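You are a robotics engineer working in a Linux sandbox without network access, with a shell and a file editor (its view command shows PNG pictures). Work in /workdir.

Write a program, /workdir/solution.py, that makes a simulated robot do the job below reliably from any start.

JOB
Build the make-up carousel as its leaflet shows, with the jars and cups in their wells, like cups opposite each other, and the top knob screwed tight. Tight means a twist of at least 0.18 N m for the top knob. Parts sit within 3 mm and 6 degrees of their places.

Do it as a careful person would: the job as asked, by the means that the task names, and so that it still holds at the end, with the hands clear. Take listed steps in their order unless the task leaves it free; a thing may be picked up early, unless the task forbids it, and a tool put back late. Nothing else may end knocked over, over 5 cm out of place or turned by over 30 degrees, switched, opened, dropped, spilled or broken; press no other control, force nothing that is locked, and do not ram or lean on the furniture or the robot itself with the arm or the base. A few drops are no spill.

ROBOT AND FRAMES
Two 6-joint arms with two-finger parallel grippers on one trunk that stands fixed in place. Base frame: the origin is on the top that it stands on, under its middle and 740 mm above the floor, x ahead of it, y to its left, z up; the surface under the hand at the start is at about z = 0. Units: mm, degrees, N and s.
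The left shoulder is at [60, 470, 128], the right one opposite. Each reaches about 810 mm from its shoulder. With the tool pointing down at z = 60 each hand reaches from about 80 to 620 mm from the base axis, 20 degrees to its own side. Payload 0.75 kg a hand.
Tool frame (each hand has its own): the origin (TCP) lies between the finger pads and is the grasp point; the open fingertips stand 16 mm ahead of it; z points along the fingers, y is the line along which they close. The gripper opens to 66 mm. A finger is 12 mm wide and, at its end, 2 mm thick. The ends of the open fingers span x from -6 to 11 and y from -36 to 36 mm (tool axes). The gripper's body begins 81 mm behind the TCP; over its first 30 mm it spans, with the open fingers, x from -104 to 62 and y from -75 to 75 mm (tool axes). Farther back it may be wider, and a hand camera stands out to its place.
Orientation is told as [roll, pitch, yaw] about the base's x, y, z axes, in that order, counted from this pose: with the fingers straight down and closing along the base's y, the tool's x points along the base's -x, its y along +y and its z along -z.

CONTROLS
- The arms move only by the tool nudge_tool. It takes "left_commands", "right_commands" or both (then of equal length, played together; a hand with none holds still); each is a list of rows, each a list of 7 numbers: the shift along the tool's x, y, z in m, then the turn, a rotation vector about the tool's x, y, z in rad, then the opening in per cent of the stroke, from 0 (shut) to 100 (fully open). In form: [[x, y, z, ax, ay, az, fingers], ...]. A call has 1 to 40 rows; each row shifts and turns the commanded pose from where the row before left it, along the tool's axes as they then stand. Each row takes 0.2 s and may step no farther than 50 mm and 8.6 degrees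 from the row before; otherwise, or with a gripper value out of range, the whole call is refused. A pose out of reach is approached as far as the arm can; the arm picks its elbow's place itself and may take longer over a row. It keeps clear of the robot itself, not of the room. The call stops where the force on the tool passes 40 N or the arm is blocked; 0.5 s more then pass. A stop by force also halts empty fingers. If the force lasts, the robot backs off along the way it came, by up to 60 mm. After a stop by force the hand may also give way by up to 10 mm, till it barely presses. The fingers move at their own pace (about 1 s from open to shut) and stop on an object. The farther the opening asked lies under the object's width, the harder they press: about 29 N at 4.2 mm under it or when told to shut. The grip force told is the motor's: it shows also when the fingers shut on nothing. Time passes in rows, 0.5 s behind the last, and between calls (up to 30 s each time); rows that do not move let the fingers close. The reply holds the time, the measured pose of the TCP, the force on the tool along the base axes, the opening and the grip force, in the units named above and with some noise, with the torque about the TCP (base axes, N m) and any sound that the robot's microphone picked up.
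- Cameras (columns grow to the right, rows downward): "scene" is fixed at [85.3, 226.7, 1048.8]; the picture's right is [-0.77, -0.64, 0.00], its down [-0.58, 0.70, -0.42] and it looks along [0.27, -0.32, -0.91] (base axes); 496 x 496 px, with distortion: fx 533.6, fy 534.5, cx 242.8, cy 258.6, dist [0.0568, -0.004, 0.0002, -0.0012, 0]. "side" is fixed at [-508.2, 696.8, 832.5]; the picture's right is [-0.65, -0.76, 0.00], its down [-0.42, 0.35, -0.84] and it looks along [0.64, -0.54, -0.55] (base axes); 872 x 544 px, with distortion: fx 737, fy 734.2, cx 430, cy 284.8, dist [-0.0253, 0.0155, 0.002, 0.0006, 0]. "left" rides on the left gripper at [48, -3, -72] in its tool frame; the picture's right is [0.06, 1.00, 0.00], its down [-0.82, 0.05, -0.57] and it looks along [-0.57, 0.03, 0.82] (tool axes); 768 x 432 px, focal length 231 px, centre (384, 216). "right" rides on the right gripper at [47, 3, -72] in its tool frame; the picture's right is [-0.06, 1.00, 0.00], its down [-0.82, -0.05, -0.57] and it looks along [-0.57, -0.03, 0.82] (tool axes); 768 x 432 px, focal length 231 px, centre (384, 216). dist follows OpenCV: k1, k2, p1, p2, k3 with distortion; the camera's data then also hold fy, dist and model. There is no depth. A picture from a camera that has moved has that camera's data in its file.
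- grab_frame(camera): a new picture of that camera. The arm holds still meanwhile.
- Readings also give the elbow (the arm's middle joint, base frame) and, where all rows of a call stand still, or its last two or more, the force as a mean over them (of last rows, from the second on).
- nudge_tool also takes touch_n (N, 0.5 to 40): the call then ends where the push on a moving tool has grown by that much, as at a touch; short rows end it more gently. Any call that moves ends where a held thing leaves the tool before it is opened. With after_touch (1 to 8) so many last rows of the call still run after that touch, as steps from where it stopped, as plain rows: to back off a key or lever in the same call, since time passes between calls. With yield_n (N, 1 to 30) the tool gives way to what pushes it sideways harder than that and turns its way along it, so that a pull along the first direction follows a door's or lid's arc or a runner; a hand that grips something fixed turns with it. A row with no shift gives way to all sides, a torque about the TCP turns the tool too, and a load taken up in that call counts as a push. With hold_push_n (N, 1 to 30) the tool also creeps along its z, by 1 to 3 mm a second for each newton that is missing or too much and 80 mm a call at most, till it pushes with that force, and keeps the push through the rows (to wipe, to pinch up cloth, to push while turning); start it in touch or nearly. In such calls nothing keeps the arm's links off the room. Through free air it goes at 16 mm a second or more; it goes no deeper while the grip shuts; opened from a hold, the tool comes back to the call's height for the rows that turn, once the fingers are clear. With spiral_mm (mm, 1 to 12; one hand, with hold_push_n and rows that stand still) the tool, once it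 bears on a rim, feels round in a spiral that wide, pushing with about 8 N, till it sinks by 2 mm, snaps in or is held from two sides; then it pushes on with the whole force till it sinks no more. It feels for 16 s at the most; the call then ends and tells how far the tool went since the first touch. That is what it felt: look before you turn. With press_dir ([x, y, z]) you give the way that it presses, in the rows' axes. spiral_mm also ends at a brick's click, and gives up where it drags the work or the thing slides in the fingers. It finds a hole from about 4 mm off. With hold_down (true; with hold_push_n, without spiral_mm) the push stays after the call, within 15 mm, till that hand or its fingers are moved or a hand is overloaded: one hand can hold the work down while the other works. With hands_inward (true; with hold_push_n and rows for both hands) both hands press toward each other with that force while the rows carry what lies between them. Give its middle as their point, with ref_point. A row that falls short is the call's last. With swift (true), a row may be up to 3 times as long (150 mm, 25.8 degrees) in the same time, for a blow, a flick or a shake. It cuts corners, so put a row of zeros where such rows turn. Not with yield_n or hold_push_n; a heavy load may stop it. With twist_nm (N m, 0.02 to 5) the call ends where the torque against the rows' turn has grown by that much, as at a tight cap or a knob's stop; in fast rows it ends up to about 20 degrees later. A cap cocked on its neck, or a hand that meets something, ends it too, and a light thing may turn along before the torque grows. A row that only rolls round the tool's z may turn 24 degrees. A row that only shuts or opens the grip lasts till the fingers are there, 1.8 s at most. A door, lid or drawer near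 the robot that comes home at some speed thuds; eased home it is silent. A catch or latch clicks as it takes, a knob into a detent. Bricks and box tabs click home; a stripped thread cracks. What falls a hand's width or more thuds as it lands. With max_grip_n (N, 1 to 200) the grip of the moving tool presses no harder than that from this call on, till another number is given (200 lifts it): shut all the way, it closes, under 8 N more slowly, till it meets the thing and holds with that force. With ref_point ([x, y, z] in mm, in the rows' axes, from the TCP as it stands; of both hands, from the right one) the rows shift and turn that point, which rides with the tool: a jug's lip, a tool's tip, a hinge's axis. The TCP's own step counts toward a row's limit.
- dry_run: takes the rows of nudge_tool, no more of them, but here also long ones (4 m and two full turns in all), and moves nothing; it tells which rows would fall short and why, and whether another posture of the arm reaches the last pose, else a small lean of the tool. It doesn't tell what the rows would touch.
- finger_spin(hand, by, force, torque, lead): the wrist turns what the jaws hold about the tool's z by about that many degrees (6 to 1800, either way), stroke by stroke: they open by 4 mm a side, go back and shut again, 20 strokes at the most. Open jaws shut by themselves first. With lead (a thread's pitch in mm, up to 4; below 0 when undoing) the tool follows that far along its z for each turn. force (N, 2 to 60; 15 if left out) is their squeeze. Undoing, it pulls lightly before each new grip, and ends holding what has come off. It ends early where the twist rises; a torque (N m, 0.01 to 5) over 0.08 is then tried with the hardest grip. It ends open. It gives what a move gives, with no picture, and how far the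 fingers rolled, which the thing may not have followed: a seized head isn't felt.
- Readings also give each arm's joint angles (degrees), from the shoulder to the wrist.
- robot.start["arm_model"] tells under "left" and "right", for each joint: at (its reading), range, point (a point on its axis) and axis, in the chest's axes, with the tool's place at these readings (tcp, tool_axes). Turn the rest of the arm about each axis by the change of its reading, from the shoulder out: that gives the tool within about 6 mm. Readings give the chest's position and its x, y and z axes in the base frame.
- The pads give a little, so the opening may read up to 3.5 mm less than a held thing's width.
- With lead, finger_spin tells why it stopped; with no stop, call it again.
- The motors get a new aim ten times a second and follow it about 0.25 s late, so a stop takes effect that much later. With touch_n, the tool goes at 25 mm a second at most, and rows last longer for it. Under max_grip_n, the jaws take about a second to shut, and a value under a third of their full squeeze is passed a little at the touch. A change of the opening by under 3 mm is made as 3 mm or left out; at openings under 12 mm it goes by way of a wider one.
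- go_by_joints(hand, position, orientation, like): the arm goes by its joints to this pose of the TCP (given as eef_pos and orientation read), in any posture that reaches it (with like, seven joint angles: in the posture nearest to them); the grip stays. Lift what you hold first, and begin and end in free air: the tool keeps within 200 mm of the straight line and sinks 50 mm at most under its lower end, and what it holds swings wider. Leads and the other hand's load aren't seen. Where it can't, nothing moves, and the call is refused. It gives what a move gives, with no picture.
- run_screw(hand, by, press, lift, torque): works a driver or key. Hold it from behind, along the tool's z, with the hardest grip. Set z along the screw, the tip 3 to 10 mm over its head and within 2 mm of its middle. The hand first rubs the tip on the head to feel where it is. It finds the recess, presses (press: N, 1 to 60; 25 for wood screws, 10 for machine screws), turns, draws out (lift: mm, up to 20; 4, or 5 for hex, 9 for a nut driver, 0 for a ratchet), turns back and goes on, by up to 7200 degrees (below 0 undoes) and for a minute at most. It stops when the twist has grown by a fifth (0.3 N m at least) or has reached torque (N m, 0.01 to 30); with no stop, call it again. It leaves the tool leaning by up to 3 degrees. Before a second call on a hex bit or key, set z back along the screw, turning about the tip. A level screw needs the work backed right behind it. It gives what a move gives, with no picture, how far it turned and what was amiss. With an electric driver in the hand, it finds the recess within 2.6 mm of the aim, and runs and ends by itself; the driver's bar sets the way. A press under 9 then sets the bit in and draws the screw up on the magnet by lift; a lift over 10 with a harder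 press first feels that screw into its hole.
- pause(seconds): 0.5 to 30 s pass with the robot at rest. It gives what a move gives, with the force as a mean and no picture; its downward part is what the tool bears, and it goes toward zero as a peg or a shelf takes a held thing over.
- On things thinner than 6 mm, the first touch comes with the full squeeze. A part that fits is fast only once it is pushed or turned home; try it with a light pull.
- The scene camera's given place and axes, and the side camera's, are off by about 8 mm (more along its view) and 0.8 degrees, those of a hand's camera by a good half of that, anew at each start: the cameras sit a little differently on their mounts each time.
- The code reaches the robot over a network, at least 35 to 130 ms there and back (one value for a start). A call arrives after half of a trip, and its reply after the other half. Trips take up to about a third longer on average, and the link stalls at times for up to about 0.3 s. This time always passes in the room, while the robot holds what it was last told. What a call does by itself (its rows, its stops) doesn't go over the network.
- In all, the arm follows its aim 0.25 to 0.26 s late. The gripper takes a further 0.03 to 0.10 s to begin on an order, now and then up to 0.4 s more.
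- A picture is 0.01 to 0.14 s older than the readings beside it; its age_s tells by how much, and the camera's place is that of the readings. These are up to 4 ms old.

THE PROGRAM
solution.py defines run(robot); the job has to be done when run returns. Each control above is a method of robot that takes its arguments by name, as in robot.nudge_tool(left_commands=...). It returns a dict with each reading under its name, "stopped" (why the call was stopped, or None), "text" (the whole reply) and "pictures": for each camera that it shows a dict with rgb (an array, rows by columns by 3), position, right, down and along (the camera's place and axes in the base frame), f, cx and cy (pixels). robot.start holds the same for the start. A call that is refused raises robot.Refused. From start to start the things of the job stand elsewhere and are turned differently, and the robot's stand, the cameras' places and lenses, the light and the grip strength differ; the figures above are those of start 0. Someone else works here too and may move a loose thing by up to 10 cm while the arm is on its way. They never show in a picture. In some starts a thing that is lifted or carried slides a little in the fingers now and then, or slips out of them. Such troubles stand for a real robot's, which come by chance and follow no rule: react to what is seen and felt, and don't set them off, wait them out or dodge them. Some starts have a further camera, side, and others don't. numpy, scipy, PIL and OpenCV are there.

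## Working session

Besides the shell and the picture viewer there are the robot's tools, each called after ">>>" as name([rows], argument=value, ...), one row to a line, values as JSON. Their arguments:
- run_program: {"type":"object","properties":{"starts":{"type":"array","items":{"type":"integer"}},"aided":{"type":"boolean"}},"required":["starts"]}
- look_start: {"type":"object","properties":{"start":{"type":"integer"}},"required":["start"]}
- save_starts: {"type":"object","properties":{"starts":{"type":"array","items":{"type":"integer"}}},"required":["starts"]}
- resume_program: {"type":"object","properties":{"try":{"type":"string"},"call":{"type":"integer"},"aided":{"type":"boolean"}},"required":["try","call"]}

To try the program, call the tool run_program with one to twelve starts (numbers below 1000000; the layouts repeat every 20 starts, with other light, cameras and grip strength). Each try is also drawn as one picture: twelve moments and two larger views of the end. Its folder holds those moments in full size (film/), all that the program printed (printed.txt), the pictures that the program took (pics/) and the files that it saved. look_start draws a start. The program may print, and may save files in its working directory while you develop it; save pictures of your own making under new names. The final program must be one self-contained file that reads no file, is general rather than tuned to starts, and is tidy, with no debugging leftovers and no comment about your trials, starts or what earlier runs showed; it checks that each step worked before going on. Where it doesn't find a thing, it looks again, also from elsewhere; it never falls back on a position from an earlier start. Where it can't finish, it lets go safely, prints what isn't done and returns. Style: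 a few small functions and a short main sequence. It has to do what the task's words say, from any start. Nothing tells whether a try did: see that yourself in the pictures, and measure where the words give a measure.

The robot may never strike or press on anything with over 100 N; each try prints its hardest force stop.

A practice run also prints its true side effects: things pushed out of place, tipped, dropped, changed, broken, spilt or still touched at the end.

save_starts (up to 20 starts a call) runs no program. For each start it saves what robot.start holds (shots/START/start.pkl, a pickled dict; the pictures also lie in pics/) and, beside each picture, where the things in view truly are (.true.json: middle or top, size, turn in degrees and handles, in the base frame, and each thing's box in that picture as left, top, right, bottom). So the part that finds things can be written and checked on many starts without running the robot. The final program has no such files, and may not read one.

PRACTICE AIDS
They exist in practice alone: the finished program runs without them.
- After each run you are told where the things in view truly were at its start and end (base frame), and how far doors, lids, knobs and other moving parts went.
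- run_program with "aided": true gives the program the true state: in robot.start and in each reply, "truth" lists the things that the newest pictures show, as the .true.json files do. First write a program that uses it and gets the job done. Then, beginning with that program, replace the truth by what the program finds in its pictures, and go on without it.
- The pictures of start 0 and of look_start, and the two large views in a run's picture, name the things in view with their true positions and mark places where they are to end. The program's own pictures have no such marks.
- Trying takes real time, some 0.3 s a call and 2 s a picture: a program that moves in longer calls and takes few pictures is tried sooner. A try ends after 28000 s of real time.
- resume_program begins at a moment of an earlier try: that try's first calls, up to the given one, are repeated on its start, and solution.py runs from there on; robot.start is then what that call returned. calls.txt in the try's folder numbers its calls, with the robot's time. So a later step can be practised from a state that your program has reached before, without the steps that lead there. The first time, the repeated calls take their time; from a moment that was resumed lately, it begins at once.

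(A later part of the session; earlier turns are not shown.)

```bash
cd /workdir/dev; wc -l src/*.py dbg.py; cat src/a_geom.py src/b_arm.py
```

```text
   70 src/a_geom.py
  189 src/b_arm.py
  106 src/c_view.py
  152 src/c_wparts.py
   40 src/d_cal.py
   82 src/e_plan.py
  114 src/f_find.py
  145 src/g_bench.py
  134 src/h_handle.py
  263 src/i_job.py
  145 dbg.py
 1440 total
"""Builds the make-up carousel with two arms and their hand cameras. Units: mm, degrees, N."""
import itertools
import warnings

import cv2
import numpy as np
from scipy.ndimage import maximum_filter, maximum_filter1d
from scipy.signal import fftconvolve
from scipy.spatial import KDTree
from scipy.spatial.transform import Rotation

inv, norm = np.linalg.inv, np.linalg.norm


class Trouble(Exception):
    """A step did not work out."""


# ---------------------------------------------------------------- poses (4 x 4 matrices)

def frame(place=(0, 0, 0), turn=(0, 0, 0), axes=None):
    """A pose at a place, turned by a rotation vector or so as to have the given axes."""
    pose = np.eye(4)
    turn = np.radians(np.array(turn, float)) if axes is None else Rotation.from_matrix(np.transpose(axes)).as_rotvec()
    pose[:3, :3], pose[:3, 3] = cv2.Rodrigues(turn)[0], place
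    return pose


def spin(angle):
    return frame(turn=(0, 0, angle))


def raised(pose, height):
    return frame((0, 0, height)) @ pose


def nudged(pose, step):
    """The pose shifted and turned about its own origin, along the base's axes."""
    return frame(pose[:3, 3] + step[:3], step[3:]) @ frame(-pose[:3, 3]) @ pose


def gap(goal, pose):
    """The step that nudges the pose onto the goal."""
    turn = Rotation.from_matrix(goal[:3, :3] @ pose[:3, :3].T).as_rotvec(degrees=True)
    return np.r_[goal[:3, 3] - pose[:3, 3], turn]


def carried(pose, points):
    return np.asarray(points, float) @ pose[:3, :3].T + pose[:3, 3]


def bearing(vector):
    return np.degrees(np.arctan2(vector[1], vector[0]))


def wrapped(angle, period=360):
    return (angle + period / 2) % period - period / 2


def tilt(pose):
    return np.degrees(np.arccos(np.clip(pose[2, 2], -1, 1)))


DOWN = frame(turn=(0, 180, 0))


def pointing(place, yaw, lean=0):
    """A tool pose: its camera looks toward the bearing yaw, and the fingers lean that way."""
    return frame(place, (0, 0, yaw)) @ frame(turn=(0, -lean, 0)) @ DOWN



# ---------------------------------------------------------------- an arm

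JOINTS = [0, 1, 3, 4, 5, 6]
STIFFNESS = np.radians([43, 265, 227, 78, 37, 10])      # N m a degree
FRICTION = np.array([.1, .15, .38, .15, .18, .16])      # degrees by which an unloaded joint trails
BACKMOST = -26      # the shoulder's least angle: the elbow stays over the robot's own stand, off any wall
# What is learnt of an arm: joint offsets (6), the pose of its base (6) and that of its camera (6).
ERROR_SPREAD = np.array([1, .6, .6, 2.5, 2.5, 2.5, 4, 4, 2, .4, .4, .1, 4, 4, 8, .4, .4, .4])


class Arm:
    def __init__(self, robot, side):
        self.robot, self.side = robot, side
        start, model = robot.start, robot.start['arm_model'][side]
        chest = frame(start['chest position'], axes=start['chest axes'])
        self.zero = np.array(model['at'])[JOINTS]
        self.limits = np.array(model['range'])[JOINTS].T + [[4], [-4]]
        self.limits[1, 4] -= 9      # a wrist bent to its limit is not where it reads
        self.pivots = carried(chest, np.array(model['point'])[JOINTS])
        self.axes = np.array(model['axis'])[JOINTS] @ chest[:3, :3].T
        self.axes /= norm(self.axes, axis=1, keepdims=True)
        self.tool = chest @ frame(model['tcp'], axes=model['tool_axes'])
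        self.errors, self.bias, self.opening = np.zeros(len(ERROR_SPREAD)), np.zeros(6), 66
        self.white = np.zeros(2)        # its camera's colour cast
        self.press = 0                  # the force with which it is to bear down
        self.read(start)
        self.hold(None)
        self.mount = inv(self.reading) @ camera_pose(start['pictures'][side])
        self.synchronise()

    def chain(self, q):
        """The tool's pose, its Jacobian (per degree) and the joints' places at these joint angles."""
        pose, axes, pivots = np.eye(4), np.zeros((6, 3)), np.zeros((6, 3))
        for j, angle in enumerate(q - self.zero):
            axes[j], pivots[j] = pose[:3, :3] @ self.axes[j], carried(pose, self.pivots[j])
            link = frame(turn=self.axes[j] * angle)
            link[:3, 3] = self.pivots[j] - link[:3, :3] @ self.pivots[j]
            pose = pose @ link
        pose = pose @ self.tool
        return pose, np.vstack([np.radians(np.cross(axes, pose[:3, 3] - pivots).T), axes.T]), pivots

    def true_pose(self, q, errors=None):
        """Where the tool really is when the motors read q."""
        errors = self.errors if errors is None else errors
        return frame(self.pivots[0] + errors[6:9], errors[9:12]) @ frame(-self.pivots[0]) @ self.chain(q + errors[:6])[0]

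    def camera(self, q, errors=None):
        errors = self.errors if errors is None else errors
        return self.true_pose(q, errors) @ self.mount @ frame(errors[12:15], errors[15:])

    def nearest(self, goal, q=None):
        """The joint angles that bring the tool nearest to the goal; its place counts before its direction."""
        if q is None:
            waist = bearing(goal[:3, 3] - self.pivots[0]) - bearing(self.pivots[4] - self.pivots[0])
            q = np.array([self.zero[0] + wrapped(waist) * self.axes[0, 2], 10, 70, 0, 90, 0])
            pose, jacobian, _ = self.chain(q)
            q[5] = gap(goal, pose)[3:] @ jacobian[3:, 5]
        weight = np.array([1, 1, 1, .4, .4, .4])
        for _ in range(15):
            error, jacobian = gap(goal, self.true_pose(q)) * weight, self.chain(q)[1] * weight[:, None]
            for _ in range(2):
                step = np.linalg.solve(jacobian.T @ jacobian + .002 * np.eye(6), jacobian.T @ error)
                jacobian *= (q != np.where(step > 0, self.limits[1], self.limits[0]))
            if abs(step).max() < .005:
                break
            q = np.clip(q + step * min(1, 25 / abs(step).max()), *self.limits)
        return q

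    def solve(self, goal, q=None):
        """The joint angles that put the tool at the goal, or None."""
        q = self.nearest(goal, q)
        return q if norm(gap(goal, self.true_pose(q))) < .3 else None

    def read(self, reply):
        self.reply, self.width = reply, reply[self.side + '_grip_width']
        turn = Rotation.from_euler('xyz', reply[self.side + '_orientation'], degrees=True)
        self.reading = frame(reply[self.side + '_eef_pos'], turn.as_rotvec(degrees=True)) @ DOWN
        coarse = np.array(reply[self.side + '_joint angles'])[JOINTS]
        pose, jacobian, _ = self.chain(coarse)
        self.q = coarse + np.linalg.lstsq(jacobian, gap(self.reading, pose), rcond=.005)[0]

    @property
    def pose(self):
        return self.true_pose(self.q)

    def hold(self, thing):
        """Notes the part in the hand, its pose in the tool's frame and where it came from.
        Stretched out under a heavy one, the shoulder is too weak to rise, so it is not asked to."""
        self.part, self.held, self.source = (thing.part, inv(self.pose) @ thing.pose, thing.pose) if thing else (None,) * 3
        self.limits[0, 1] = BACKMOST
        if thing:
            self.held[1, 3] -= carried(self.held, (0, 0, self.part.grip))[1]     # the fingers centre it
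            if (self.q - self.slack(self.q)[0])[1] * STIFFNESS[1] > 8:
                self.limits[0, 1] = self.q[1]

    def slack(self, q):
        """The command that holds the joints at q, and how far it may stray before they move."""
        pose, jacobian, pivots = self.chain(q)
        tcp, shoulder, elbow, wrist = pose[:3, 3], pivots[1], pivots[2], pivots[4]
        sink = np.c_[jacobian[4], -jacobian[3], np.zeros(6)] / 1000
        weights = ((8, (shoulder + elbow) / 2, 1), (5.5, (elbow + wrist) / 2, 2),
                   (6.2, .55 * wrist + .45 * tcp, 5), ((self.part.weight if self.part else 0) - self.press, tcp, 5))
        sag = sum(w * ((at - pivots) * sink).sum(1) * (np.arange(6) <= last) for w, at, last in weights) / STIFFNESS
        return q - sag - self.bias, FRICTION + abs(sag) * [0, .5, 0, 0, 0, 0]

    def synchronise(self, aim=None):
        """Makes the commanded pose a known one: at the start, after a stop, and when many rows have added up."""
        self.aim = self.chain(self.slack(self.q)[0])[0] if aim is None else aim
        angles = Rotation.from_matrix((self.aim @ DOWN)[:3, :3]).as_euler('xyz', degrees=True)
        self.read(self.robot.go_by_joints(hand=self.side, position=self.aim[:3, 3].tolist(), orientation=angles.tolist(),
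                                          like=self.reply[self.side + '_joint angles']))

    def play(self, commands, **options):
        """Sends joint commands, one a row."""
        rows = []
        for q in commands:
            aim = self.chain(q)[0]
            step = gap(inv(self.aim) @ aim, np.eye(4))
            rows.append([*(step[:3] / 1000).tolist(), *np.radians(step[3:]).tolist(), float(min(self.opening / .66, 100))])
            self.aim = aim
        for first in range(0, len(rows), 40):
            self.read(self.robot.nudge_tool(**{self.side + '_commands': rows[first:first + 40]}, **options))
            if self.reply['stopped']:
                reason = self.reply['stopped']
                self.synchronise()
                raise Trouble(f'the {self.side} arm was stopped: {reason}')

    def line(self, goal, pace):
        """Postures, a pace apart, that take the tool in a straight line to the goal."""
        end, origin = self.nearest(goal), self.pose[:3, 3]
        count = int(max(norm(goal[:3, 3] - origin) / pace, abs(end - self.q).max() / 8)) + 1
        postures = []
        for share in np.arange(1, count + 1) / count:
            blend = self.q + share * (end - self.q)
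            way = self.true_pose(blend)
            way[:3, 3] = origin + share * (goal[:3, 3] - origin)
            postures.append(self.nearest(way, blend))
        return postures

    def follow(self, postures, dwell=3):
        """Goes through the postures, leading each joint by its friction."""
        commands = []
        for first, last in zip([self.q] + postures, postures):
            step = gap(self.chain(last)[0], self.chain(first)[0])
            count = int(max(norm(step[:3]) / 33, norm(step[3:]) / 6, abs(last - first).max() / 9)) + 1
            for q in np.linspace(first, last, count + 1)[1:]:
                middle, band = self.slack(q)
                commands.append(middle + band * np.clip((last - first) / .1, -1, 1))
        self.play(commands + commands[-1:] * dwell + [middle])

    def move(self, goal, pace=30):
        self.follow(self.line(goal, pace))

    def arrive(self, goal):
        """Ends a free move at the goal, and learns from it how far the joints rest off their aim."""
        self.synchronise(self.aim)
        self.move(goal, 20)
        self.bias += .25 * np.clip(self.q - self.nearest(goal), -.4, .4)

    def settle(self, goal, within):
        """Goes to the goal, then shakes waist and wrist free of their friction till the load is right over its place."""
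        self.move(goal, 6)
        point, free = self.held if self.part else frame(PAD), [0, 4]
        aim, trim = self.nearest(goal), 0
        for attempt in range(6):
            miss = (goal @ point - self.pose @ point)[:2, 3]
            if norm(miss) < within:
                break
            levers = [(self.true_pose(self.q + change) @ point - self.pose @ point)[:2, 3] for change in np.eye(6)[free]]
            step = np.linalg.solve(np.transpose(levers), miss)
            trim += .35 * step * (attempt > 0)
            aim[free] = self.q[free] + step + trim
            middle, band = self.slack(aim)
            swing = np.zeros(6)
            swing[free] = band[free] * np.sign(step)
            self.play([middle + swing * size for size in (4, -3.2, 2.5, -2, 1.6, -1.3, 1, 0)])

    def grip(self, opening, force=200):
        """Sets the fingers to an opening in mm, pressing no harder than the force."""
        self.opening = opening
        self.play([self.slack(self.q)[0]] * 7, max_grip_n=force)

    def grips(self, part):
        return max(part.width - 4, 1.2) < self.width < part.width + 1.5

    def look(self):
        return View(self, self.robot.grab_frame(camera=self.side)['pictures'][self.side])
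```

```bash
cd /workdir/dev; cat src/c_view.py src/c_wparts.py
```

```text
# ---------------------------------------------------------------- pictures and outlines

TINT = 2    # marks those points of an outline where the part's tint ends, whatever the brightness does
# A finger's hull: tool x, distance out from its pad, tool z.
FINGER = np.array([(9, 0, 16), (-2, 0, 16), (9, 3, 16), (18, 12, -32), (26, 10, -50), (27, 50, -50), (-14, 0, -90), (-14, 50, -90)])


def camera_pose(picture):
    return frame(picture['position'], axes=[picture[axis] for axis in ('right', 'down', 'along')])


class View:
    """A picture of a hand's camera, with that camera's true pose."""

    def __init__(self, arm, picture):
        self.arm, self.q, self.width = arm, arm.q, arm.width
        self.rgb = picture['rgb'].astype(np.float32)
        self.focal, self.middle = picture['f'], np.array([picture['cx'], picture['cy']]) - .5
        self.place()

    def place(self):
        self.pose, tool = self.arm.camera(self.q), self.arm.true_pose(self.q)
        self.free = np.pad(np.ones(np.array(self.rgb.shape[:2]) - 8, np.uint8), 4)
        for side in (1, -1):
            self.cover(carried(tool, (FINGER + [0, self.width / 2, 0]) * [1, side, 1]))

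    def cover(self, points):
        """Leaves out the part of the picture that these points span."""
        hull = cv2.convexHull(self.project(points).astype(np.int32))
        cv2.fillConvexPoly(self.free, hull, 0)
        cv2.polylines(self.free, [hull], True, 0, 8)

    def project(self, points):
        local = carried(inv(self.pose), points)
        return np.clip(local[..., :2] / np.maximum(local[..., 2:], 1) * self.focal + self.middle, -9e3, 9e3)

    def sample(self, pixels, image=None, method=cv2.INTER_CUBIC):
        grid = pixels.reshape(len(pixels), -1, 2).astype(np.float32)
        values = cv2.remap(self.rgb if image is None else image, grid, None, method)
        return values.reshape(*pixels.shape[:-1], -1)

    def shows(self, pixels):
        return self.sample(pixels, self.free, cv2.INTER_NEAREST)[..., 0] > 0

    def edges(self, part, pose, reach):
        """For each point of the part's outline: how it moves with the pose, how far off an edge is, and how strong."""
        outline = part.outline(carried(inv(pose), self.pose[:3, 3]))
        points = carried(pose, outline[:, :3])
        pixels = self.project(points)
        along = self.project(carried(pose, outline[:, :3] + .2 * outline[:, 3:6])) - pixels
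        along /= norm(along, axis=1, keepdims=True) + 1e-9
        across = along[:, ::-1] * [-1, 1]
        steps = np.arange(-reach - 1, reach + 1.1, .5)
        line = pixels[:, None] + steps[:, None] * across[:, None]
        colours = sum(self.sample(line + k * along[:, None]) for k in (-1, 0, 1)) / 3
        kind = outline[:, 6:7]
        unlike = 200 * norm(self.tint(colours) - part.tint, axis=2, keepdims=True).clip(0, .35)
        colours = np.where(kind[..., None] == TINT, unlike, colours)
        change, steps = colours[:, 2:] - colours[:, :-2], steps[2:-2]
        slope = np.where(abs(kind) == 1, np.maximum(change.mean(2) * kind, 0), np.sqrt((change ** 2).mean(2)))
        before, here, after = slope[:, :-2], slope[:, 1:-1], slope[:, 2:]
        peaks = here * (here >= before) * (here > after) * np.exp(-.5 * (steps / reach) ** 2)
        best = np.arange(len(outline)), peaks.argmax(1)
        shift = steps[best[1]] + .25 * (before - after)[best] / np.minimum((before - 2 * here + after)[best], -1e-6)
        strength = here[best] * (peaks[best] > 0) / (colours.mean((1, 2)) + 30)
        local = carried(inv(self.pose), points)
        depth = np.maximum(local[:, 2:], 1)
        pull = np.c_[across, -(across * local[:, :2] / depth).sum(1)] * self.focal / depth @ self.pose[:3, :3].T
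        jacobian = np.c_[pull, np.radians(np.cross(points - pose[:3, 3], pull))]
        return jacobian, shift, np.where(self.shows(pixels), strength, np.nan)

    def tint(self, colours):
        """Log red and log blue over green."""
        shade = np.log(colours.clip(0) + 5)
        return shade[..., ::2] - shade[..., 1:2] - self.arm.white

    def tints(self, points):
        pixels = self.project(points)
        return self.tint(self.sample(pixels)[self.shows(pixels)])


class Fit:
    """Moves a part's outline, by about the spread at most, onto the edges in the views.
    seen is the share of it that is in view, and support the share of that which lies on edges."""

    def __init__(self, views, part, guess, spread, reaches=(8, 5, 3, 2, 1.5), start=(0, 0, 0)):
        self.view, self.part, self.pose = views[0], part, frame(start) @ guess
        prior = np.diag(1 / np.array(spread, float) ** 2)
        for reach in reaches:
            jacobian, shift, strength = map(np.concatenate, zip(*(view.edges(part, self.pose, reach) for view in views)))
            step, strayed, clear = np.zeros(6), gap(self.pose, guess), strength > .03
            for scale in np.maximum([reach, reach / 2, reach / 4, reach / 5], .35):
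                weight = clear / (1 + ((shift - jacobian @ step) / scale) ** 2) / max(1, reach / 2) ** 2
                self.information = jacobian.T @ (jacobian * weight[:, None])
                step = np.linalg.solve(self.information + prior, jacobian.T @ (weight * shift) - prior @ strayed)
            self.pose = nudged(self.pose, step)
        seen = np.isfinite(strength)
        self.seen, self.support = seen.mean(), (clear & (abs(shift - jacobian @ step) < .8)).sum() / max(seen.sum(), 1)


def best_fit(views, part, guess, spread, ways=((3, 0, 0), (0, 3, 0))):
    """The best of the fits that start at the guess and to both sides of it."""
    starts = [np.zeros(3), *ways, *np.negative(ways)]
    fits = [Fit(views, part, guess, spread, (6, 4, 3, 2, 1.5), start) for start in starts]
    return max(fits, key=lambda fit: fit.support - .01 * norm(gap(fit.pose, guess)[:3]))

# ---------------------------------------------------------------- the parts (origin: middle of the underside)

WHITE, GREY, BRASS, PINK, TEAL, PURPLE = (0, 0), (0, .06), (.15, -.35), (.35, .12), (-.53, .03), (.23, .44)
LEANS = (0, -12, 12, -24, 24)
PAD = np.array([3, 0, 9])       # the point between the fingertips that meets a part's axis


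def arc(radius, height, sign, centre=(0, 0), count=40, middle=0, half=np.pi):
    """Outline rows: point, tangent and contrast (1: brighter outside, -1: brighter inside, 0: either)."""
    angle = middle + half * ((np.arange(count) + .5) / count * 2 - 1)
    cos, sin, one = np.cos(angle), np.sin(angle), np.ones(count)
    return np.c_[centre[0] + radius * cos, centre[1] + radius * sin, height * one, -sin, cos, 0 * one, sign * one]


def segment(first, last, count, kind=0):
    first, last = np.array(first, float), np.array(last, float)
    share = (np.arange(count)[:, None] + .5) / count
    return np.c_[first + share * (last - first), np.tile((last - first) / norm(last - first), (count, 1)), np.full(count, kind)]


class Part:
    """A round part. It is taken across its width, at the height grip, with the fingers at one of the leans."""
    spins = turns = range(0, 360, 20)       # the turns that make no difference to the hand, and to the part's seat

    def __init__(self, name, count, tint, radius, height, grip, bands=(), circles=(), leans=LEANS, squeeze=200, weight=.2):
        self.name, self.count, self.tint = name, count, tint
        self.radius, self.height, self.width, self.grip = radius, height, 2 * radius, grip
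        self.bands, self.circles = bands, list(circles)     # heights of the edges round its side; edges on its top
        self.leans, self.squeeze, self.weight = leans, squeeze, weight

    def grasps(self, leans):
        """Poses of the tool in the part's frame."""
        return [pointing((0, 0, self.grip + min(abs(lean), 24) / 12), 0, lean) @ frame(-PAD) for lean in leans]

    def outline(self, eye):
        """The edges that show from the eye, a point in the part's own frame."""
        toward = np.arctan2(eye[1], eye[0])
        half = np.arccos(min(1, self.radius / norm(eye[:2])))
        low, high = self.bands[0], self.bands[-1]
        edges = self.circles * int(eye[2] > self.height)
        for height in self.bands:
            if height == high < eye[2] or height == low > eye[2]:
                edges.append(arc(self.radius, height, 0, count=48))
            elif half > .5:
                edges.append(arc(self.radius, height, 0, count=16, middle=toward, half=half))
        if half > .5:
            for x, y in arc(self.radius, 0, 0, count=2, middle=toward, half=2 * half)[:, :2]:
                edges.append(segment((x, y, low), (x, y, high), int((high - low) / 3)))
        return np.vstack(edges)

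    def surface(self):
        return np.vstack([arc(self.radius, z, 0, count=16)[:, :3] for z in np.linspace(0, self.height, 4)])

    def core(self):
        """Points that show the part's tint from any side."""
        return arc(.65 * self.radius, self.height - 3, 0, count=12)[:, :3]

    def lying(self):
        """Its pose on its side on the origin, with its top toward x."""
        return frame((0, 0, self.radius), (0, 90, 0)) @ frame((0, 0, -self.height / 2))

    def stances(self, fallen):
        """Poses in which it may rest on the origin: upright, or else askew on an edge, on its side, upside down."""
        if not fallen:
            return [np.eye(4)]
        middle = frame((0, 0, -self.height / 2))
        askew = [spin(turn) @ frame((0, 0, self.height / 2 + 4), (0, 18, 0)) @ middle for turn in range(0, 360, 90)]
        lying = [spin(turn) @ self.lying() for turn in range(0, 360, 15)]
        return askew + lying * (self.height > self.radius) + [frame((0, 0, self.height), (0, 180, 0))] * (self.height > 20)


class Disc(Part):
    """A wide, white part with a stem in its middle, by which it is taken."""

    def __init__(self, name, radius, height, stem, grip, circles, weight):
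        super().__init__(name, 1, WHITE, radius, height, grip, circles=circles, leans=[0], weight=weight)
        self.width = 2 * stem
        if len(circles) > 1:
            self.turns = range(0, 360, 90)

    def outline(self, eye):
        return np.vstack(self.circles)

    def core(self):
        return arc(.65 * self.radius, 6, 0, count=12)[:, :3]

    def stances(self, fallen):
        return [spin(turn) for turn in range(0, 90 if len(self.circles) > 1 else 1, 10)] * (not fallen)

    def surface(self):
        stem = [arc(self.width / 2, z, 0, count=6)[:, :3] for z in np.linspace(self.height, 20, self.height // 8)]
        return np.vstack(stem + [arc(self.radius, z, 0, count=48)[:, :3] for z in (0, self.circles[0][0, 2])])


class Divider(Part):
    spins = turns = (0, 180)

    def __init__(self):
        super().__init__('divider', 4, PINK, 35.7, 40, 31, leans=(-10, 0, 10, 20))
        self.width = 4

    def grasps(self, leans):
        return [frame((10, 0, self.grip), (0, lean, 0)) @ pointing((0, 0, 0), yaw) @ frame(-PAD) for yaw in (0, 180) for lean in leans]

    def outline(self, eye):
        x, y = np.array([self.radius, self.width / 2]) * np.where(eye[:2] < 0, -1, 1)
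        top, aside, beyond = self.height, int(abs(eye[1]) > 15), int(abs(eye[0]) > 42)
        edges = [segment((x, b, top), (-x, b, top), 20) for b in (y, -y)]
        edges += [segment((a, y, top), (a, -y, top), 3 if aside else 10, 0 if a == x and beyond else TINT) for a in (x, -x)]
        uprights = [(x, y), (-x, y)] * aside + [(x, -y)] * beyond
        return np.vstack(edges + [segment((a, b, 14), (a, b, top), 10) for a, b in uprights])

    def core(self):
        return segment((-30, 0, 37), (30, 0, 37), 12)[:, :3]

    def stances(self, fallen):
        stance = frame((0, self.height / 2, 2), (90, 0, 0)) if fallen else frame((0, 0, 3))
        return [spin(turn) @ stance for turn in range(0, 180, 10)]

    def surface(self):
        return np.array(list(itertools.product(np.linspace(-36, 36, 9), (-2, 2), (0, 20, 40))))


def tier(name, radius, height, rim, hub, pitch, well, well_top):
    circles = [arc(radius, rim, -1, count=160), arc(radius - 3.2, rim, 1, count=100),
               arc(hub, height, -1, count=36), arc(4.5, height, 1, count=24)]
    for centre in arc(pitch, 0, 0, count=4)[:, :2]:
        circles += [arc(well, well_top, 1, centre, 32), arc(well + 3, well_top, -1, centre, 32)]
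    return Disc(name, radius, height, hub, height - 6, circles, radius / 70)


FOOT = Disc('foot', 70, 166, 4, 120, [arc(70, 11.3, -1, count=160)], 6)
LARGE = tier('large tier', 90, 62, 18.1, 13, 56, 17.1, 9.4)
SMALL = tier('small tier', 68, 42, 11.1, 11, 43, 17.4, 10.3)
RING = Part('bearing ring', 1, GREY, 24, 10, 8.5, (0, 10), [arc(5.3, 10, 0, count=16)])
SLEEVE = Part('spacer sleeve', 1, PINK, 12.5, 16, 10, (0, 16), [arc(4.5, 14.5, 0, count=16)])
COLLAR = Part('collar', 1, BRASS, 12, 9, 8.5, (0, 9), [arc(4.5, 8, 0, count=16)])
KNOB = Part('top knob', 1, BRASS, 15, 24.3, 15, (7, 20.8), [arc(12, 24.3, 0)], leans=[0])
JAR = Part('powder jar', 4, GREY, 16.4, 29, 22, (2, 20, 28.8), squeeze=20)
TALL = Part('tall cup', 2, TEAL, 17, 38, 26, (1.5, 38), [arc(15, 38, 0)], squeeze=15)
LOW = Part('low cup', 2, PURPLE, 17, 26, 19, (1.5, 26), [arc(15, 26, 0)], squeeze=15)
DIVIDER = Divider()
PARTS = (LARGE, SMALL, FOOT, DIVIDER, RING, TALL, LOW, JAR, KNOB, SLEEVE, COLLAR)


class Thing:
    def __init__(self, part, pose):
        self.part, self.pose = part, pose

    def surface(self):
        return carried(self.pose, self.part.surface())
```

```bash
cd /workdir/dev; cat src/d_cal.py src/e_plan.py src/f_find.py
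```

```text
# ---------------------------------------------------------------- learning the arms' errors

MAT = 8     # height of the mat that the parts lie on


def upright(pose, height):
    return frame((*pose[:2, 3], height), (0, 0, bearing(pose[:, 0])))


def calibrate(arms, sightings):
    """Fits the arms' errors to sightings (fits) of tiers that stand still on the mat. Gives the typical miss."""
    things = {fit.part: upright(fit.pose, MAT) for fit in sightings}
    size, unsteadiness = len(ERROR_SPREAD), np.diag([.2] * 3 + [.07] * 3) ** 2
    seen = [inv(fit.view.pose) @ fit.pose @ spin(90 * round(bearing((inv(fit.pose) @ things[fit.part])[:, 0]) / 90))
            for fit in sightings]
    prior = np.r_[np.tile(1 / ERROR_SPREAD ** 2, len(arms)), np.full(3 * len(things), 1e-4)]
    for sweep in range(6):
        normal = np.diag(prior)
        gradient = prior * np.r_[np.ravel([arm.errors for arm in arms]), np.zeros(3 * len(things))]
        for fit, relative in zip(sightings, seen):
            arm, thing = fit.view.arm, len(arms) * size + 3 * list(things).index(fit.part)
            miss, *varied = (gap(arm.camera(fit.view.q, arm.errors + change) @ relative, things[fit.part])
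                             for change in .01 * np.eye(size + 1, size, -1))
            jacobian = np.zeros((6, len(prior)))
            jacobian[:, arms.index(arm) * size:][:, :size] = (varied - miss).T / .01
            jacobian[[0, 1, 5], [thing, thing + 1, thing + 2]] = -1
            weight = fit.information @ inv(np.eye(6) + unsteadiness @ fit.information)
            weight /= 1 + (sweep > 1) * (miss @ weight @ miss) / 16
            normal, gradient = normal + jacobian.T @ weight @ jacobian, gradient + jacobian.T @ weight @ miss
        step = -np.linalg.solve(normal, gradient)
        for arm, change in zip(arms, step[:len(arms) * size].reshape(-1, size)):
            arm.errors = arm.errors + change
        for part, (east, north, turn) in zip(list(things), step[len(arms) * size:].reshape(-1, 3)):
            things[part] = nudged(things[part], np.array([east, north, 0, 0, 0, turn]))
    for fit, relative in zip(sightings, seen):
        fit.view.place()
        fit.pose = fit.view.pose @ relative
    return np.percentile([norm((fit.pose - things[fit.part])[:3, 3]) for fit in sightings], 70)



# ---------------------------------------------------------------- keeping clear of things

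# Boxes round the hand, as x, y and z ranges; the fingers' y counts from their pads.
FINGER_BOXES = np.array([[(-8 + end / 4, 14 - end / 4), (0, np.interp(end, [-50, -20, 0, 16], [25, 17, 9, 2])), (end, start)]
                         for start, end in itertools.pairwise([16, 10, 4, -2, -9, -17, -27, -45, -81])])
BODY_BOXES = np.array([[(-37, 30), (-77, 77), (-110, -81)], [(25, 63), (-12, 12), (-95, -72)],
                       [(-116, -37), (-23, 23), (-142, -95)], [(-40, 40), (-40, 40), (-225, -110)]], float)
CRUISE = 45     # the small parts that lie about are no higher


def clearance(tool, opening, obstacles):
    """How far the hand keeps from the obstacles' points; the table counts for all but the fingertips."""
    fingers = FINGER_BOXES + np.array([0, opening / 2, 0])[:, None]
    boxes = np.concatenate([fingers, fingers * [[1], [-1], [1]], BODY_BOXES])
    middle, half = boxes.mean(2), abs(np.diff(boxes)[..., 0]) / 2
    lowest = (carried(tool, middle)[:, 2] - half @ abs(tool[2, :3]))[middle[:, 2] < 0]
    local = carried(inv(tool), obstacles)
    local = local[(abs(local - [-25, 0, -105]) < [120, 107, 150]).all(1)]
    distance = (abs(local[:, None] - middle) - half).max(2)
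    return min(distance.min(initial=30), lowest.min() - MAT + 4)


def headroom(arm, tool, obstacles):
    """How far the hand and what it holds keep from the obstacles and from the table."""
    room = min(tool[2, 3] - 16 - CRUISE, clearance(tool, arm.width if arm.part else 66, obstacles))
    if arm.part:
        pose = tool @ arm.held
        x, y, z = carried(inv(pose), obstacles).T
        distance = np.max([np.hypot(x, y) - arm.part.radius, -z, z - arm.part.height], 0)
        room = min(room, distance.min(), carried(pose, arm.part.surface())[:, 2].min() - CRUISE)
    return room


def safe_height(arm, q, obstacles):
    """The height to which the tool has to rise from this posture to travel freely."""
    pose, rooms = arm.true_pose(q), []
    while not rooms or rooms[-1] < 20 and pose[2, 3] + 10 * len(rooms) < 330:
        q = arm.nearest(raised(pose, 10 * len(rooms)), q)
        rooms.append(headroom(arm, arm.true_pose(q), obstacles))
    return pose[2, 3] + 10 * np.argmax(np.array(rooms) > max(rooms) - 4)


def travel(arm, goal, obstacles):
    """Takes the tool to the goal: up, over whatever is in the way, and down."""
    postures = [arm.q] + arm.line(raised(goal, 10), 28)
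    poses = [arm.true_pose(q) for q in postures]
    heights = maximum_filter1d([safe_height(arm, q, obstacles) for q in postures], 3)
    heights = np.minimum(np.maximum.accumulate(heights), np.maximum.accumulate(heights[::-1])[::-1])
    lifts = heights - [pose[2, 3] for pose in poses]
    way = [(0, lift) for lift in np.arange(25, lifts[0], 25)] + list(enumerate(lifts))
    arm.follow([arm.nearest(raised(poses[i], lift), postures[i]) for i, lift in way], dwell=0)
    arm.arrive(goal)


def ease(arm, tools, opening, obstacles):
    """A score for working the tool through these poses; 0 is ideal."""
    if tilt(tools[0] @ DOWN) > 62 or abs(tools[0][2, 1]) > .4:
        return -np.inf
    postures, room = [None], 12
    for tool in tools:
        room = min(room, clearance(tool, opening, obstacles))
        postures.append(arm.solve(tool, postures[-1]) if room > 1 else None)
        if postures[-1] is None:
            return -np.inf
    q = np.array(postures[1:])
    strain = np.maximum(0, [q[:, 4].max() - 108, 30 - q[:, 4].min(), (48 - q[:, 2].min()) * .7, abs(q[:, 3]).max() - 40,
                            abs(q[:, 5]).max() - 150])
    return 40 / 12 - 40 / room - strain.sum() / 2 - abs(q[0, 5]) / 200 - 30 * abs(tools[0][2, 1])


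def best(options):
    """Of options that begin with their score, the best; None if none is possible."""
    return max((option for option in options if option and option[0] > -np.inf), key=lambda option: option[0], default=None)


def block(low, high, step=12):
    """Points on the top and the sides of a box."""
    axes = [np.linspace(a, b, int((b - a) / step) + 2) for a, b in zip(low, high)]
    points = np.array(list(itertools.product(*axes)))
    return points[np.isclose(points, low)[:, :2].any(1) | np.isclose(points, high).any(1)]


# ---------------------------------------------------------------- finding the parts

CELL = 3
SURE = .6       # the share of an outline that has to lie on edges
TABLE = np.stack(np.meshgrid(np.arange(0., 570, CELL), np.arange(-600., 600, CELL), indexing='ij'), -1)


def plan_view(views, height):
    """The table as from straight above, at this height: in each cell the median log colour that the views show."""
    points, layers = np.dstack([TABLE, height + 0 * TABLE[..., 0]]), []
    for view in views:
        pixels, rays = view.project(points), view.pose[:3, 3] - points
        shown = view.shows(pixels) & (rays[..., 2] > .55 * norm(rays, axis=2))
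        shade = np.log(view.sample(pixels, method=cv2.INTER_LINEAR) + 5) - np.insert(view.arm.white, 1, 0)
        layers.append(np.where(shown[..., None], shade, np.nan).astype(np.float32))
    with warnings.catch_warnings(action='ignore'):
        return np.nanmedian(layers, 0)


def edge_field(plan):
    """The plan's edges as complex numbers of twice their angle, near 1 in size where an edge is clear."""
    down, across = np.gradient(plan, axis=(0, 1))
    field = np.nan_to_num(((across - 1j * down) ** 2).mean(2))
    return field / (abs(field) + .002)


def from_above(part, stance):
    """The points and directions of the part's outline, as from high above."""
    outline = part.outline(carried(inv(stance), (1, 0, 900)))
    outline = np.c_[carried(stance, outline[:, :3]), outline[:, 3:6] @ stance[:3, :3].T]
    return outline[abs(outline[:, 5]) < .7]


def matches(field, outline, least):
    """The places on the table where the outline fits the edges, each after its score."""
    cells = np.round(outline[:, :2] / CELL).astype(int)
    size = abs(cells).max()
    kernel = np.zeros((2 * size + 1, 2 * size + 1), complex)
    np.add.at(kernel, tuple((size - cells).T), np.exp(-2j * np.arctan2(outline[:, 4], outline[:, 3])))
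    score = fftconvolve(field, kernel / len(cells), 'same').real
    return [(score[i, j], TABLE[i, j]) for i, j in np.argwhere((score == maximum_filter(score, 7)) & (score > least))]


def sight_tier(view, part):
    """Searches one picture, whose camera need not be known well, for a tier. Gives its fit or None."""
    field, fits = edge_field(cv2.GaussianBlur(plan_view([view], 20), (5, 5), 1.2)), []
    rim = np.vstack([arc(part.radius * size, 0, 0, count=90) for size in (.96, 1, 1.04)])
    for _, place in sorted(matches(field, rim, .25), key=lambda match: -match[0])[:3]:
        spread = [15, 15, 15, 3, 3, 8]
        rough = [Fit([view], part, frame((*place, MAT), (0, 0, turn)), spread, (8, 6, 4, 3)) for turn in range(0, 90, 15)]
        fits.append(Fit([view], part, max(rough, key=lambda fit: fit.support).pose, spread, (4, 3, 2, 1.5)))
    return max((fit for fit in fits if fit.support > .6 and fit.seen > .6), key=lambda fit: fit.support, default=None)


def find_mat(views):
    """The mat's corners with the lowest and the highest x and y."""
    plan = plan_view(views, MAT)
    bluish = np.uint8(plan[..., 2] - plan[..., 0] > -.1)
    _, labels, sizes, _ = cv2.connectedComponentsWithStats(cv2.morphologyEx(bluish, cv2.MORPH_OPEN, np.ones((3, 3))))
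    mat = labels == 1 + sizes[1:, cv2.CC_STAT_AREA].argmax()
    rows, columns = (np.flatnonzero(share > .25 * share.max()) for share in (mat.mean(1), mat.mean(0)))
    return TABLE[rows[0], columns[0]] - CELL / 2, TABLE[rows[-1], columns[-1]] + CELL / 2


def floor_at(mat, places):
    return MAT * ((places > mat[0]) & (places < mat[1])).all(-1)


def examine(views, part, guess):
    """Fits the part in those views of one arm that show that place best. Gives the fit, or None if it is not there."""
    core = carried(guess, part.core())
    views = sorted((view for view in views if view.shows(view.project(core)).mean() > .8),
                   key=lambda view: norm(view.pose[:3, 3] - core[0]))
    views = [view for view in views if view.arm is views[0].arm][:4]
    if not views or norm(np.median(np.vstack([view.tints(core) for view in views]), 0) - part.tint) > .22:
        return None
    spread = [4, 4, 3] + ([1, 1, 5] if tilt(guess) < 1 else [8, 8, 8])
    fit = Fit(views, part, guess, spread, (5, 3, 1.5))
    if fit.support > SURE / 2:
        fit = best_fit(views, part, guess, spread)
        fit.support = np.mean([Fit([view], part, fit.pose, [1] * 6, (2, 1.5)).support for view in views])
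    return fit if fit.support > SURE else None


def locate(views, mat, found):
    """Adds to the things found those parts that they lack and that lie on the table, the upright ones first."""
    fields, found = {}, list(found)

    def taken(pose):
        return any(norm(middle(thing.part, thing.pose)[:2] - pose[:2, 3]) < thing.part.width / 2 + 9 or
                   isinstance(thing.part, Disc) and norm(thing.pose[:2, 3] - pose[:2, 3]) < thing.part.radius for thing in found)

    for fallen, part in itertools.product((False, True), PARTS):
        missing, guesses = part.count - sum(thing.part is part for thing in found), []
        for stance in part.stances(fallen) * (missing > 0):
            outline = from_above(part, stance)
            height = 6 * round(np.median(outline[:, 2]) / 6)
            if height not in fields:
                fields[height] = edge_field(plan_view(views, floor_at(mat, TABLE) + height))
            guesses += [(score, frame((*place, floor_at(mat, place))), stance) for score, place in matches(fields[height], outline, .25)]
        guesses = sorted((guess for guess in guesses if not taken(guess[1])), key=lambda guess: -guess[0])
        fits = [(examine(views, part, place @ stance), stance) for _, place, stance in guesses[:300]]
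        for fit, stance in sorted((entry for entry in fits if entry[0]), key=lambda entry: -entry[0].support):
            if missing and not taken(fit.pose @ frame((0, 0, part.height / 2))):
                floor = MAT * (fit.pose[2, 3] - stance[2, 3] > MAT / 2)
                found.append(Thing(part, fit.pose if fallen else upright(fit.pose, floor + stance[2, 3])))
                missing -= 1
    return found


def middle(part, pose):
    return carried(pose, (0, 0, part.height / 2))
```

```bash
cd /workdir/dev; cat src/g_bench.py src/h_handle.py
```

```text
# ---------------------------------------------------------------- the bench

SIDES = {'left': 1, 'right': -1}
HIGH = 215      # at this height the fingers pass over the whole carousel
ROBOT = np.vstack([arc(55 if z < 60 else 35, z, 0, (min(0, 130 - z) / 3, 0), 24) for z in range(10, 500, 20)] +
                  [arc(110 if z < 20 else 72, z, 0, (60, y), 48) for z in range(10, 170, 16) for y in (470, -470)])[:, :3]


def fixtures(mat):
    """Points to keep off: the robot's own feet, the leaflet behind the mat and the box to its left."""
    (_, right), (back, left) = mat
    leaflet = [(back + 2 + z / 2, y, z) for z in range(0, 290, 15) for y in np.arange(right + 130, left - 130, 15)]
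    return np.vstack([ROBOT, leaflet, block((200, left + 22, 0), (550, left + 90, 90))])


class Bench:
    """The arms, and what they know of the table: its mat and fixtures, the loose parts and those built in."""

    def __init__(self, robot):
        self.arms = [Arm(robot, side) for side in SIDES]
        self.mat, self.fixtures, self.loose, self.built = None, ROBOT, [], []

    @property
    def base(self):
        """The uppermost disc of the build."""
        return [thing for thing in self.built if isinstance(thing.part, Disc)][-1]

    def obstacles(self, but=None):
        return np.vstack([self.fixtures] + [thing.surface() for thing in self.loose + self.built if thing is not but])

    def shift(self, pose, things):
        """Notes that the base, and these things with it, have gone to this pose."""
        change = pose @ inv(self.base.pose)
        for thing in things:
            thing.pose = change @ thing.pose

    def upper(self):
        """The base and what stands on it."""
        return self.built[self.built.index(self.base):]

    def sight_base(self, view):
        """Measures the build's place anew; tells whether the view shows enough of the base, and shows it there."""
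        base, *load = self.upper()
        for thing in load:
            view.cover(thing.surface())
        fit = Fit([view], base.part, base.pose, [4, 4, .6, .3, .3, 5])
        view.place()
        if fit.support > .45 and fit.seen > .15:
            self.shift(upright(fit.pose, base.pose[2, 3]), self.built)
            return True
        return False

    def park(self, arm):
        home = pointing((310, 380 * SIDES[arm.side], HIGH + 20), 0)
        if norm(gap(home, arm.pose)) > 25:
            travel(arm, home, self.obstacles())

    def reach(self, arm, tool):
        """Takes the tool to this pose, with the other arm out of the way."""
        self.park(self.arms[arm is self.arms[0]])
        travel(arm, tool, self.obstacles())

    def spots(self, part, room, but=None):
        """Places where the part stands level with this much room round its middle, and how much they have."""
        low, high = self.mat
        places = TABLE[::3, ::3].reshape(-1, 2)
        places = places[(places > [120, low[1]]).all(1) & (places < high).all(1)]
        space = KDTree(self.obstacles(but)[:, :2]).query(places)[0]
        level = abs(np.maximum(low - places, places - high).max(1)) > part.radius + 8
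        places, space = places[level & (space > room)], space[level & (space > room)]
        return np.c_[places, floor_at(self.mat, places)], space


def tour(bench, arm, tools):
    """Pictures from these poses, high over the table."""
    arm.opening = 66
    bench.reach(arm, tools[0])
    views = [arm.look()]
    for tool in tools[1:]:
        arm.move(tool)
        views.append(arm.look())
    return views


def lookouts(arm, yaw):
    places = (175, 310), (150, 110), (280, 110), (410, 110), (410, 340), (280, 340)
    return [pointing((x, y * SIDES[arm.side], HIGH), yaw) for x, y in places]


def all_round(arm, point):
    """Tool poses, all unlike, from which the camera sees the point."""
    tools = []
    for yaw, lean, roll, height in ((-135, 0, 10, 0), (-80, 20, -15, 0), (-25, -10, 15, 30), (25, 25, -15, 0),
                                    (80, 0, 15, 30), (135, 12, -10, 0)):
        tool = pointing((0, 0, HIGH + height), bearing(point - arm.pivots[0]) + yaw, lean) @ frame(turn=(roll, 0, 0))
        camera = tool @ arm.mount
        ray = camera[:3, :3] @ [0, -.45, 1]
        tool[:2, 3] = (point - camera[:3, 3] - ray * (point[2] - camera[2, 3]) / ray[2])[:2]
        tools.append(tool)
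    return tools


def tiers_in(views):
    return [fit for view in views for part in (LARGE, SMALL) if (fit := sight_tier(view, part))]


def learn(bench, views):
    """Learns from the tiers how arms and cameras really sit, then where the mat, the leaflet and the box are."""
    sightings = tiers_in(views)
    for arm in bench.arms:
        seen = [fit.pose[:3, 3] for fit in sightings if fit.view.arm is arm]
        if not seen:
            raise Trouble(f'the {arm.side} camera finds no tier')
        around = tour(bench, arm, all_round(arm, min(seen, key=lambda place: norm(place - arm.pivots[0]))))
        sightings += tiers_in(around)
        views += around
    miss = calibrate(bench.arms, sightings)
    for arm in bench.arms:
        arm.white += np.median(np.vstack([fit.view.tints(carried(fit.pose, fit.part.core()))
                                          for fit in sightings if fit.view.arm is arm]), 0)
    if miss > 1.5:
        raise Trouble('the pictures of the tiers do not agree')
    for view in views:
        view.place()
    bench.mat = find_mat(views)
    bench.fixtures = fixtures(bench.mat)


def survey(bench, yaws):
    """Finds where all parts are; while some are missing, it looks again with the cameras turned."""
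    found = bench.built
    for yaw in yaws:
        views = [view for arm in bench.arms for view in tour(bench, arm, lookouts(arm, yaw))]
        if bench.mat is None:
            learn(bench, views)
        if bench.built and not any(bench.sight_base(view) for view in views):
            continue
        for view, thing in itertools.product(views, bench.built):
            view.cover(thing.surface())
        found = locate(views, bench.mat, found)
        bench.loose = found[len(bench.built):]
        if len(found) == sum(part.count for part in PARTS):
            break


# ---------------------------------------------------------------- handling a part

APPROACH = 45       # the height from which the hand comes down on a part


def gape(part):
    return min(66, part.width + 24)


def takes(bench, thing, leans):
    """The ways to take hold of the thing: score, arm and grasp (the tool's pose in the thing's frame)."""
    obstacles, ways = bench.obstacles(thing), []
    for arm, grasp in itertools.product(bench.arms, thing.part.grasps(leans)):
        cost = tilt(grasp @ DOWN) / 10 + norm(thing.pose[:3, 3] - arm.pivots[0]) / 500
        grasps = [spin(turn) @ grasp for turn in thing.part.spins]
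        ways.append(best((ease(arm, [thing.pose @ grasp, raised(thing.pose @ grasp, APPROACH)], gape(thing.part), obstacles) - cost,
                          arm, grasp) for grasp in grasps))
    return sorted(filter(None, ways), key=lambda way: -way[0])


def transfer(ways, part, paths, obstacles):
    """The best plan to take a part in one of the ways and bring it along one of the paths (lists of its poses):
    score, arm, grasp, the path's number and the part's turn about its own axis."""
    plan = None
    for score, arm, grasp in ways:
        if plan is None or plan[0] < score - 1:
            plan = best([plan] + [(score + ease(arm, [pose @ spin(turn) @ grasp for pose in path], part.width + 6, obstacles),
                                   arm, grasp, number, turn) for number, path in enumerate(paths) for turn in part.turns])
    return plan


def onto_table(ways, part, goals, obstacles):
    """The best arm, grasp and goal to put a part down, or None."""
    plan = transfer(ways, part, [[goal, raised(goal, APPROACH)] for goal in goals], obstacles)
    return plan and (*plan[1:3], goals[plan[3]] @ spin(plan[4]))


def sight(view, thing):
    """Measures anew where a thing rests; tells whether the view shows it there."""
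    level = tilt(thing.pose) < 1
    spread = [4, 4, .2 if thing.part is DIVIDER else 1.5] + ([.5, .5, 4] if level else [4, 4, 4])
    fit = best_fit([view], thing.part, thing.pose, spread)
    if fit.support > .5 and fit.seen > .3:
        thing.pose = upright(fit.pose, fit.pose[2, 3]) if level else fit.pose
        return True
    return False


def grasp_thing(bench, arm, thing, grasp):
    """Comes down on the thing, watching it, and shuts the fingers on it."""
    part = thing.part
    arm.opening = gape(part)
    bench.reach(arm, raised(thing.pose @ grasp, APPROACH))
    if not sight(arm.look(), thing):
        raise Trouble(f'the {part.name} is no longer there')
    arm.move(raised(thing.pose @ grasp, 25), 20)
    arm.settle(raised(thing.pose @ grasp, 14), 1.2)
    if not sight(arm.look(), thing):
        raise Trouble(f'the {part.name} is no longer there')
    arm.move(thing.pose @ grasp, 5)
    arm.grip(0, part.squeeze)
    if not arm.grips(part):
        raise Trouble(f'the fingers did not get the {part.name}')


def pick(bench, arm, thing, grasp):
    grasp_thing(bench, arm, thing, grasp)
    arm.hold(thing)
    bench.loose.remove(thing)
    arm.move(raised(arm.pose, 25), 8)


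def sight_held(arm):
    """Measures how the part sits in the fingers. Gives the view, less what the part hides."""
    view = arm.look()
    fit = best_fit([view], arm.part, arm.pose @ arm.held, [2, 2, 2, 3, 3, 1], [3 * arm.pose[:3, 0], 4 * arm.pose[:3, 2]])
    if not arm.grips(arm.part):
        raise Trouble(f'the {arm.part.name} has slipped')
    if fit.support > .5:
        arm.held = inv(arm.pose) @ fit.pose
    view.cover(carried(arm.pose @ arm.held, arm.part.surface()))
    return view


def release(arm, rise):
    """Lets go and lifts the hand. Gives the thing as it was left."""
    thing = Thing(arm.part, arm.pose @ arm.held)
    arm.grip(arm.width + 9)
    arm.hold(None)
    arm.move(raised(arm.pose, rise), 15)
    return thing


def set_down(bench, arm, goal):
    """Puts what the arm holds on the table."""
    bench.reach(arm, raised(goal, 12) @ inv(arm.held))
    sight_held(arm)
    arm.move(raised(goal, 5) @ inv(arm.held), 4)
    arm.press = arm.part.weight
    arm.move(raised(goal, -1.5) @ inv(arm.held), 3)
    arm.press = 0
    thing = release(arm, APPROACH + 10)
    thing.pose = frame((*(thing.pose - goal)[:2, 3], 0)) @ goal
    bench.loose.append(thing)
    if not sight(arm.look(), thing):
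        raise Trouble(f'the {thing.part.name} does not rest where it was put')
    return thing


def open_places(bench, part):
    """A few roomy places, far apart, to put the part down on."""
    places, space = bench.spots(part, part.radius + 25)
    chosen = []
    for place in places[np.argsort(norm(places - [340, 0, 0], axis=1) / 8 - np.minimum(space, part.radius + 60))]:
        if len(chosen) < 6 and all(norm(place - other) > 100 for other in chosen):
            chosen.append(place)
    return [frame(place) for place in chosen]


def rearrange(bench, thing):
    """Moves a thing that cannot be built in from where it is to an open place: upright if a hand can do that,
    else on its side, if possible so that it can be stood up from there."""
    part, places = thing.part, open_places(bench, thing.part)
    lying = [place @ spin(turn) @ part.lying() for place in places for turn in range(0, 360, 45) if tilt(thing.pose) > 45]
    handy = [goal for goal in lying if any(score > -10 for score, _, _ in takes(bench, Thing(part, goal), (-45, 45)))]
    ways = takes(bench, thing, range(-135, 136, 15))
    for goals in places, handy, lying:
        if plan := onto_table(ways, part, goals, bench.obstacles(thing)):
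            arm, grasp, goal = plan
            pick(bench, arm, thing, grasp)
            return set_down(bench, arm, goal)
    raise Trouble(f'no hand can get at the {part.name}')
```

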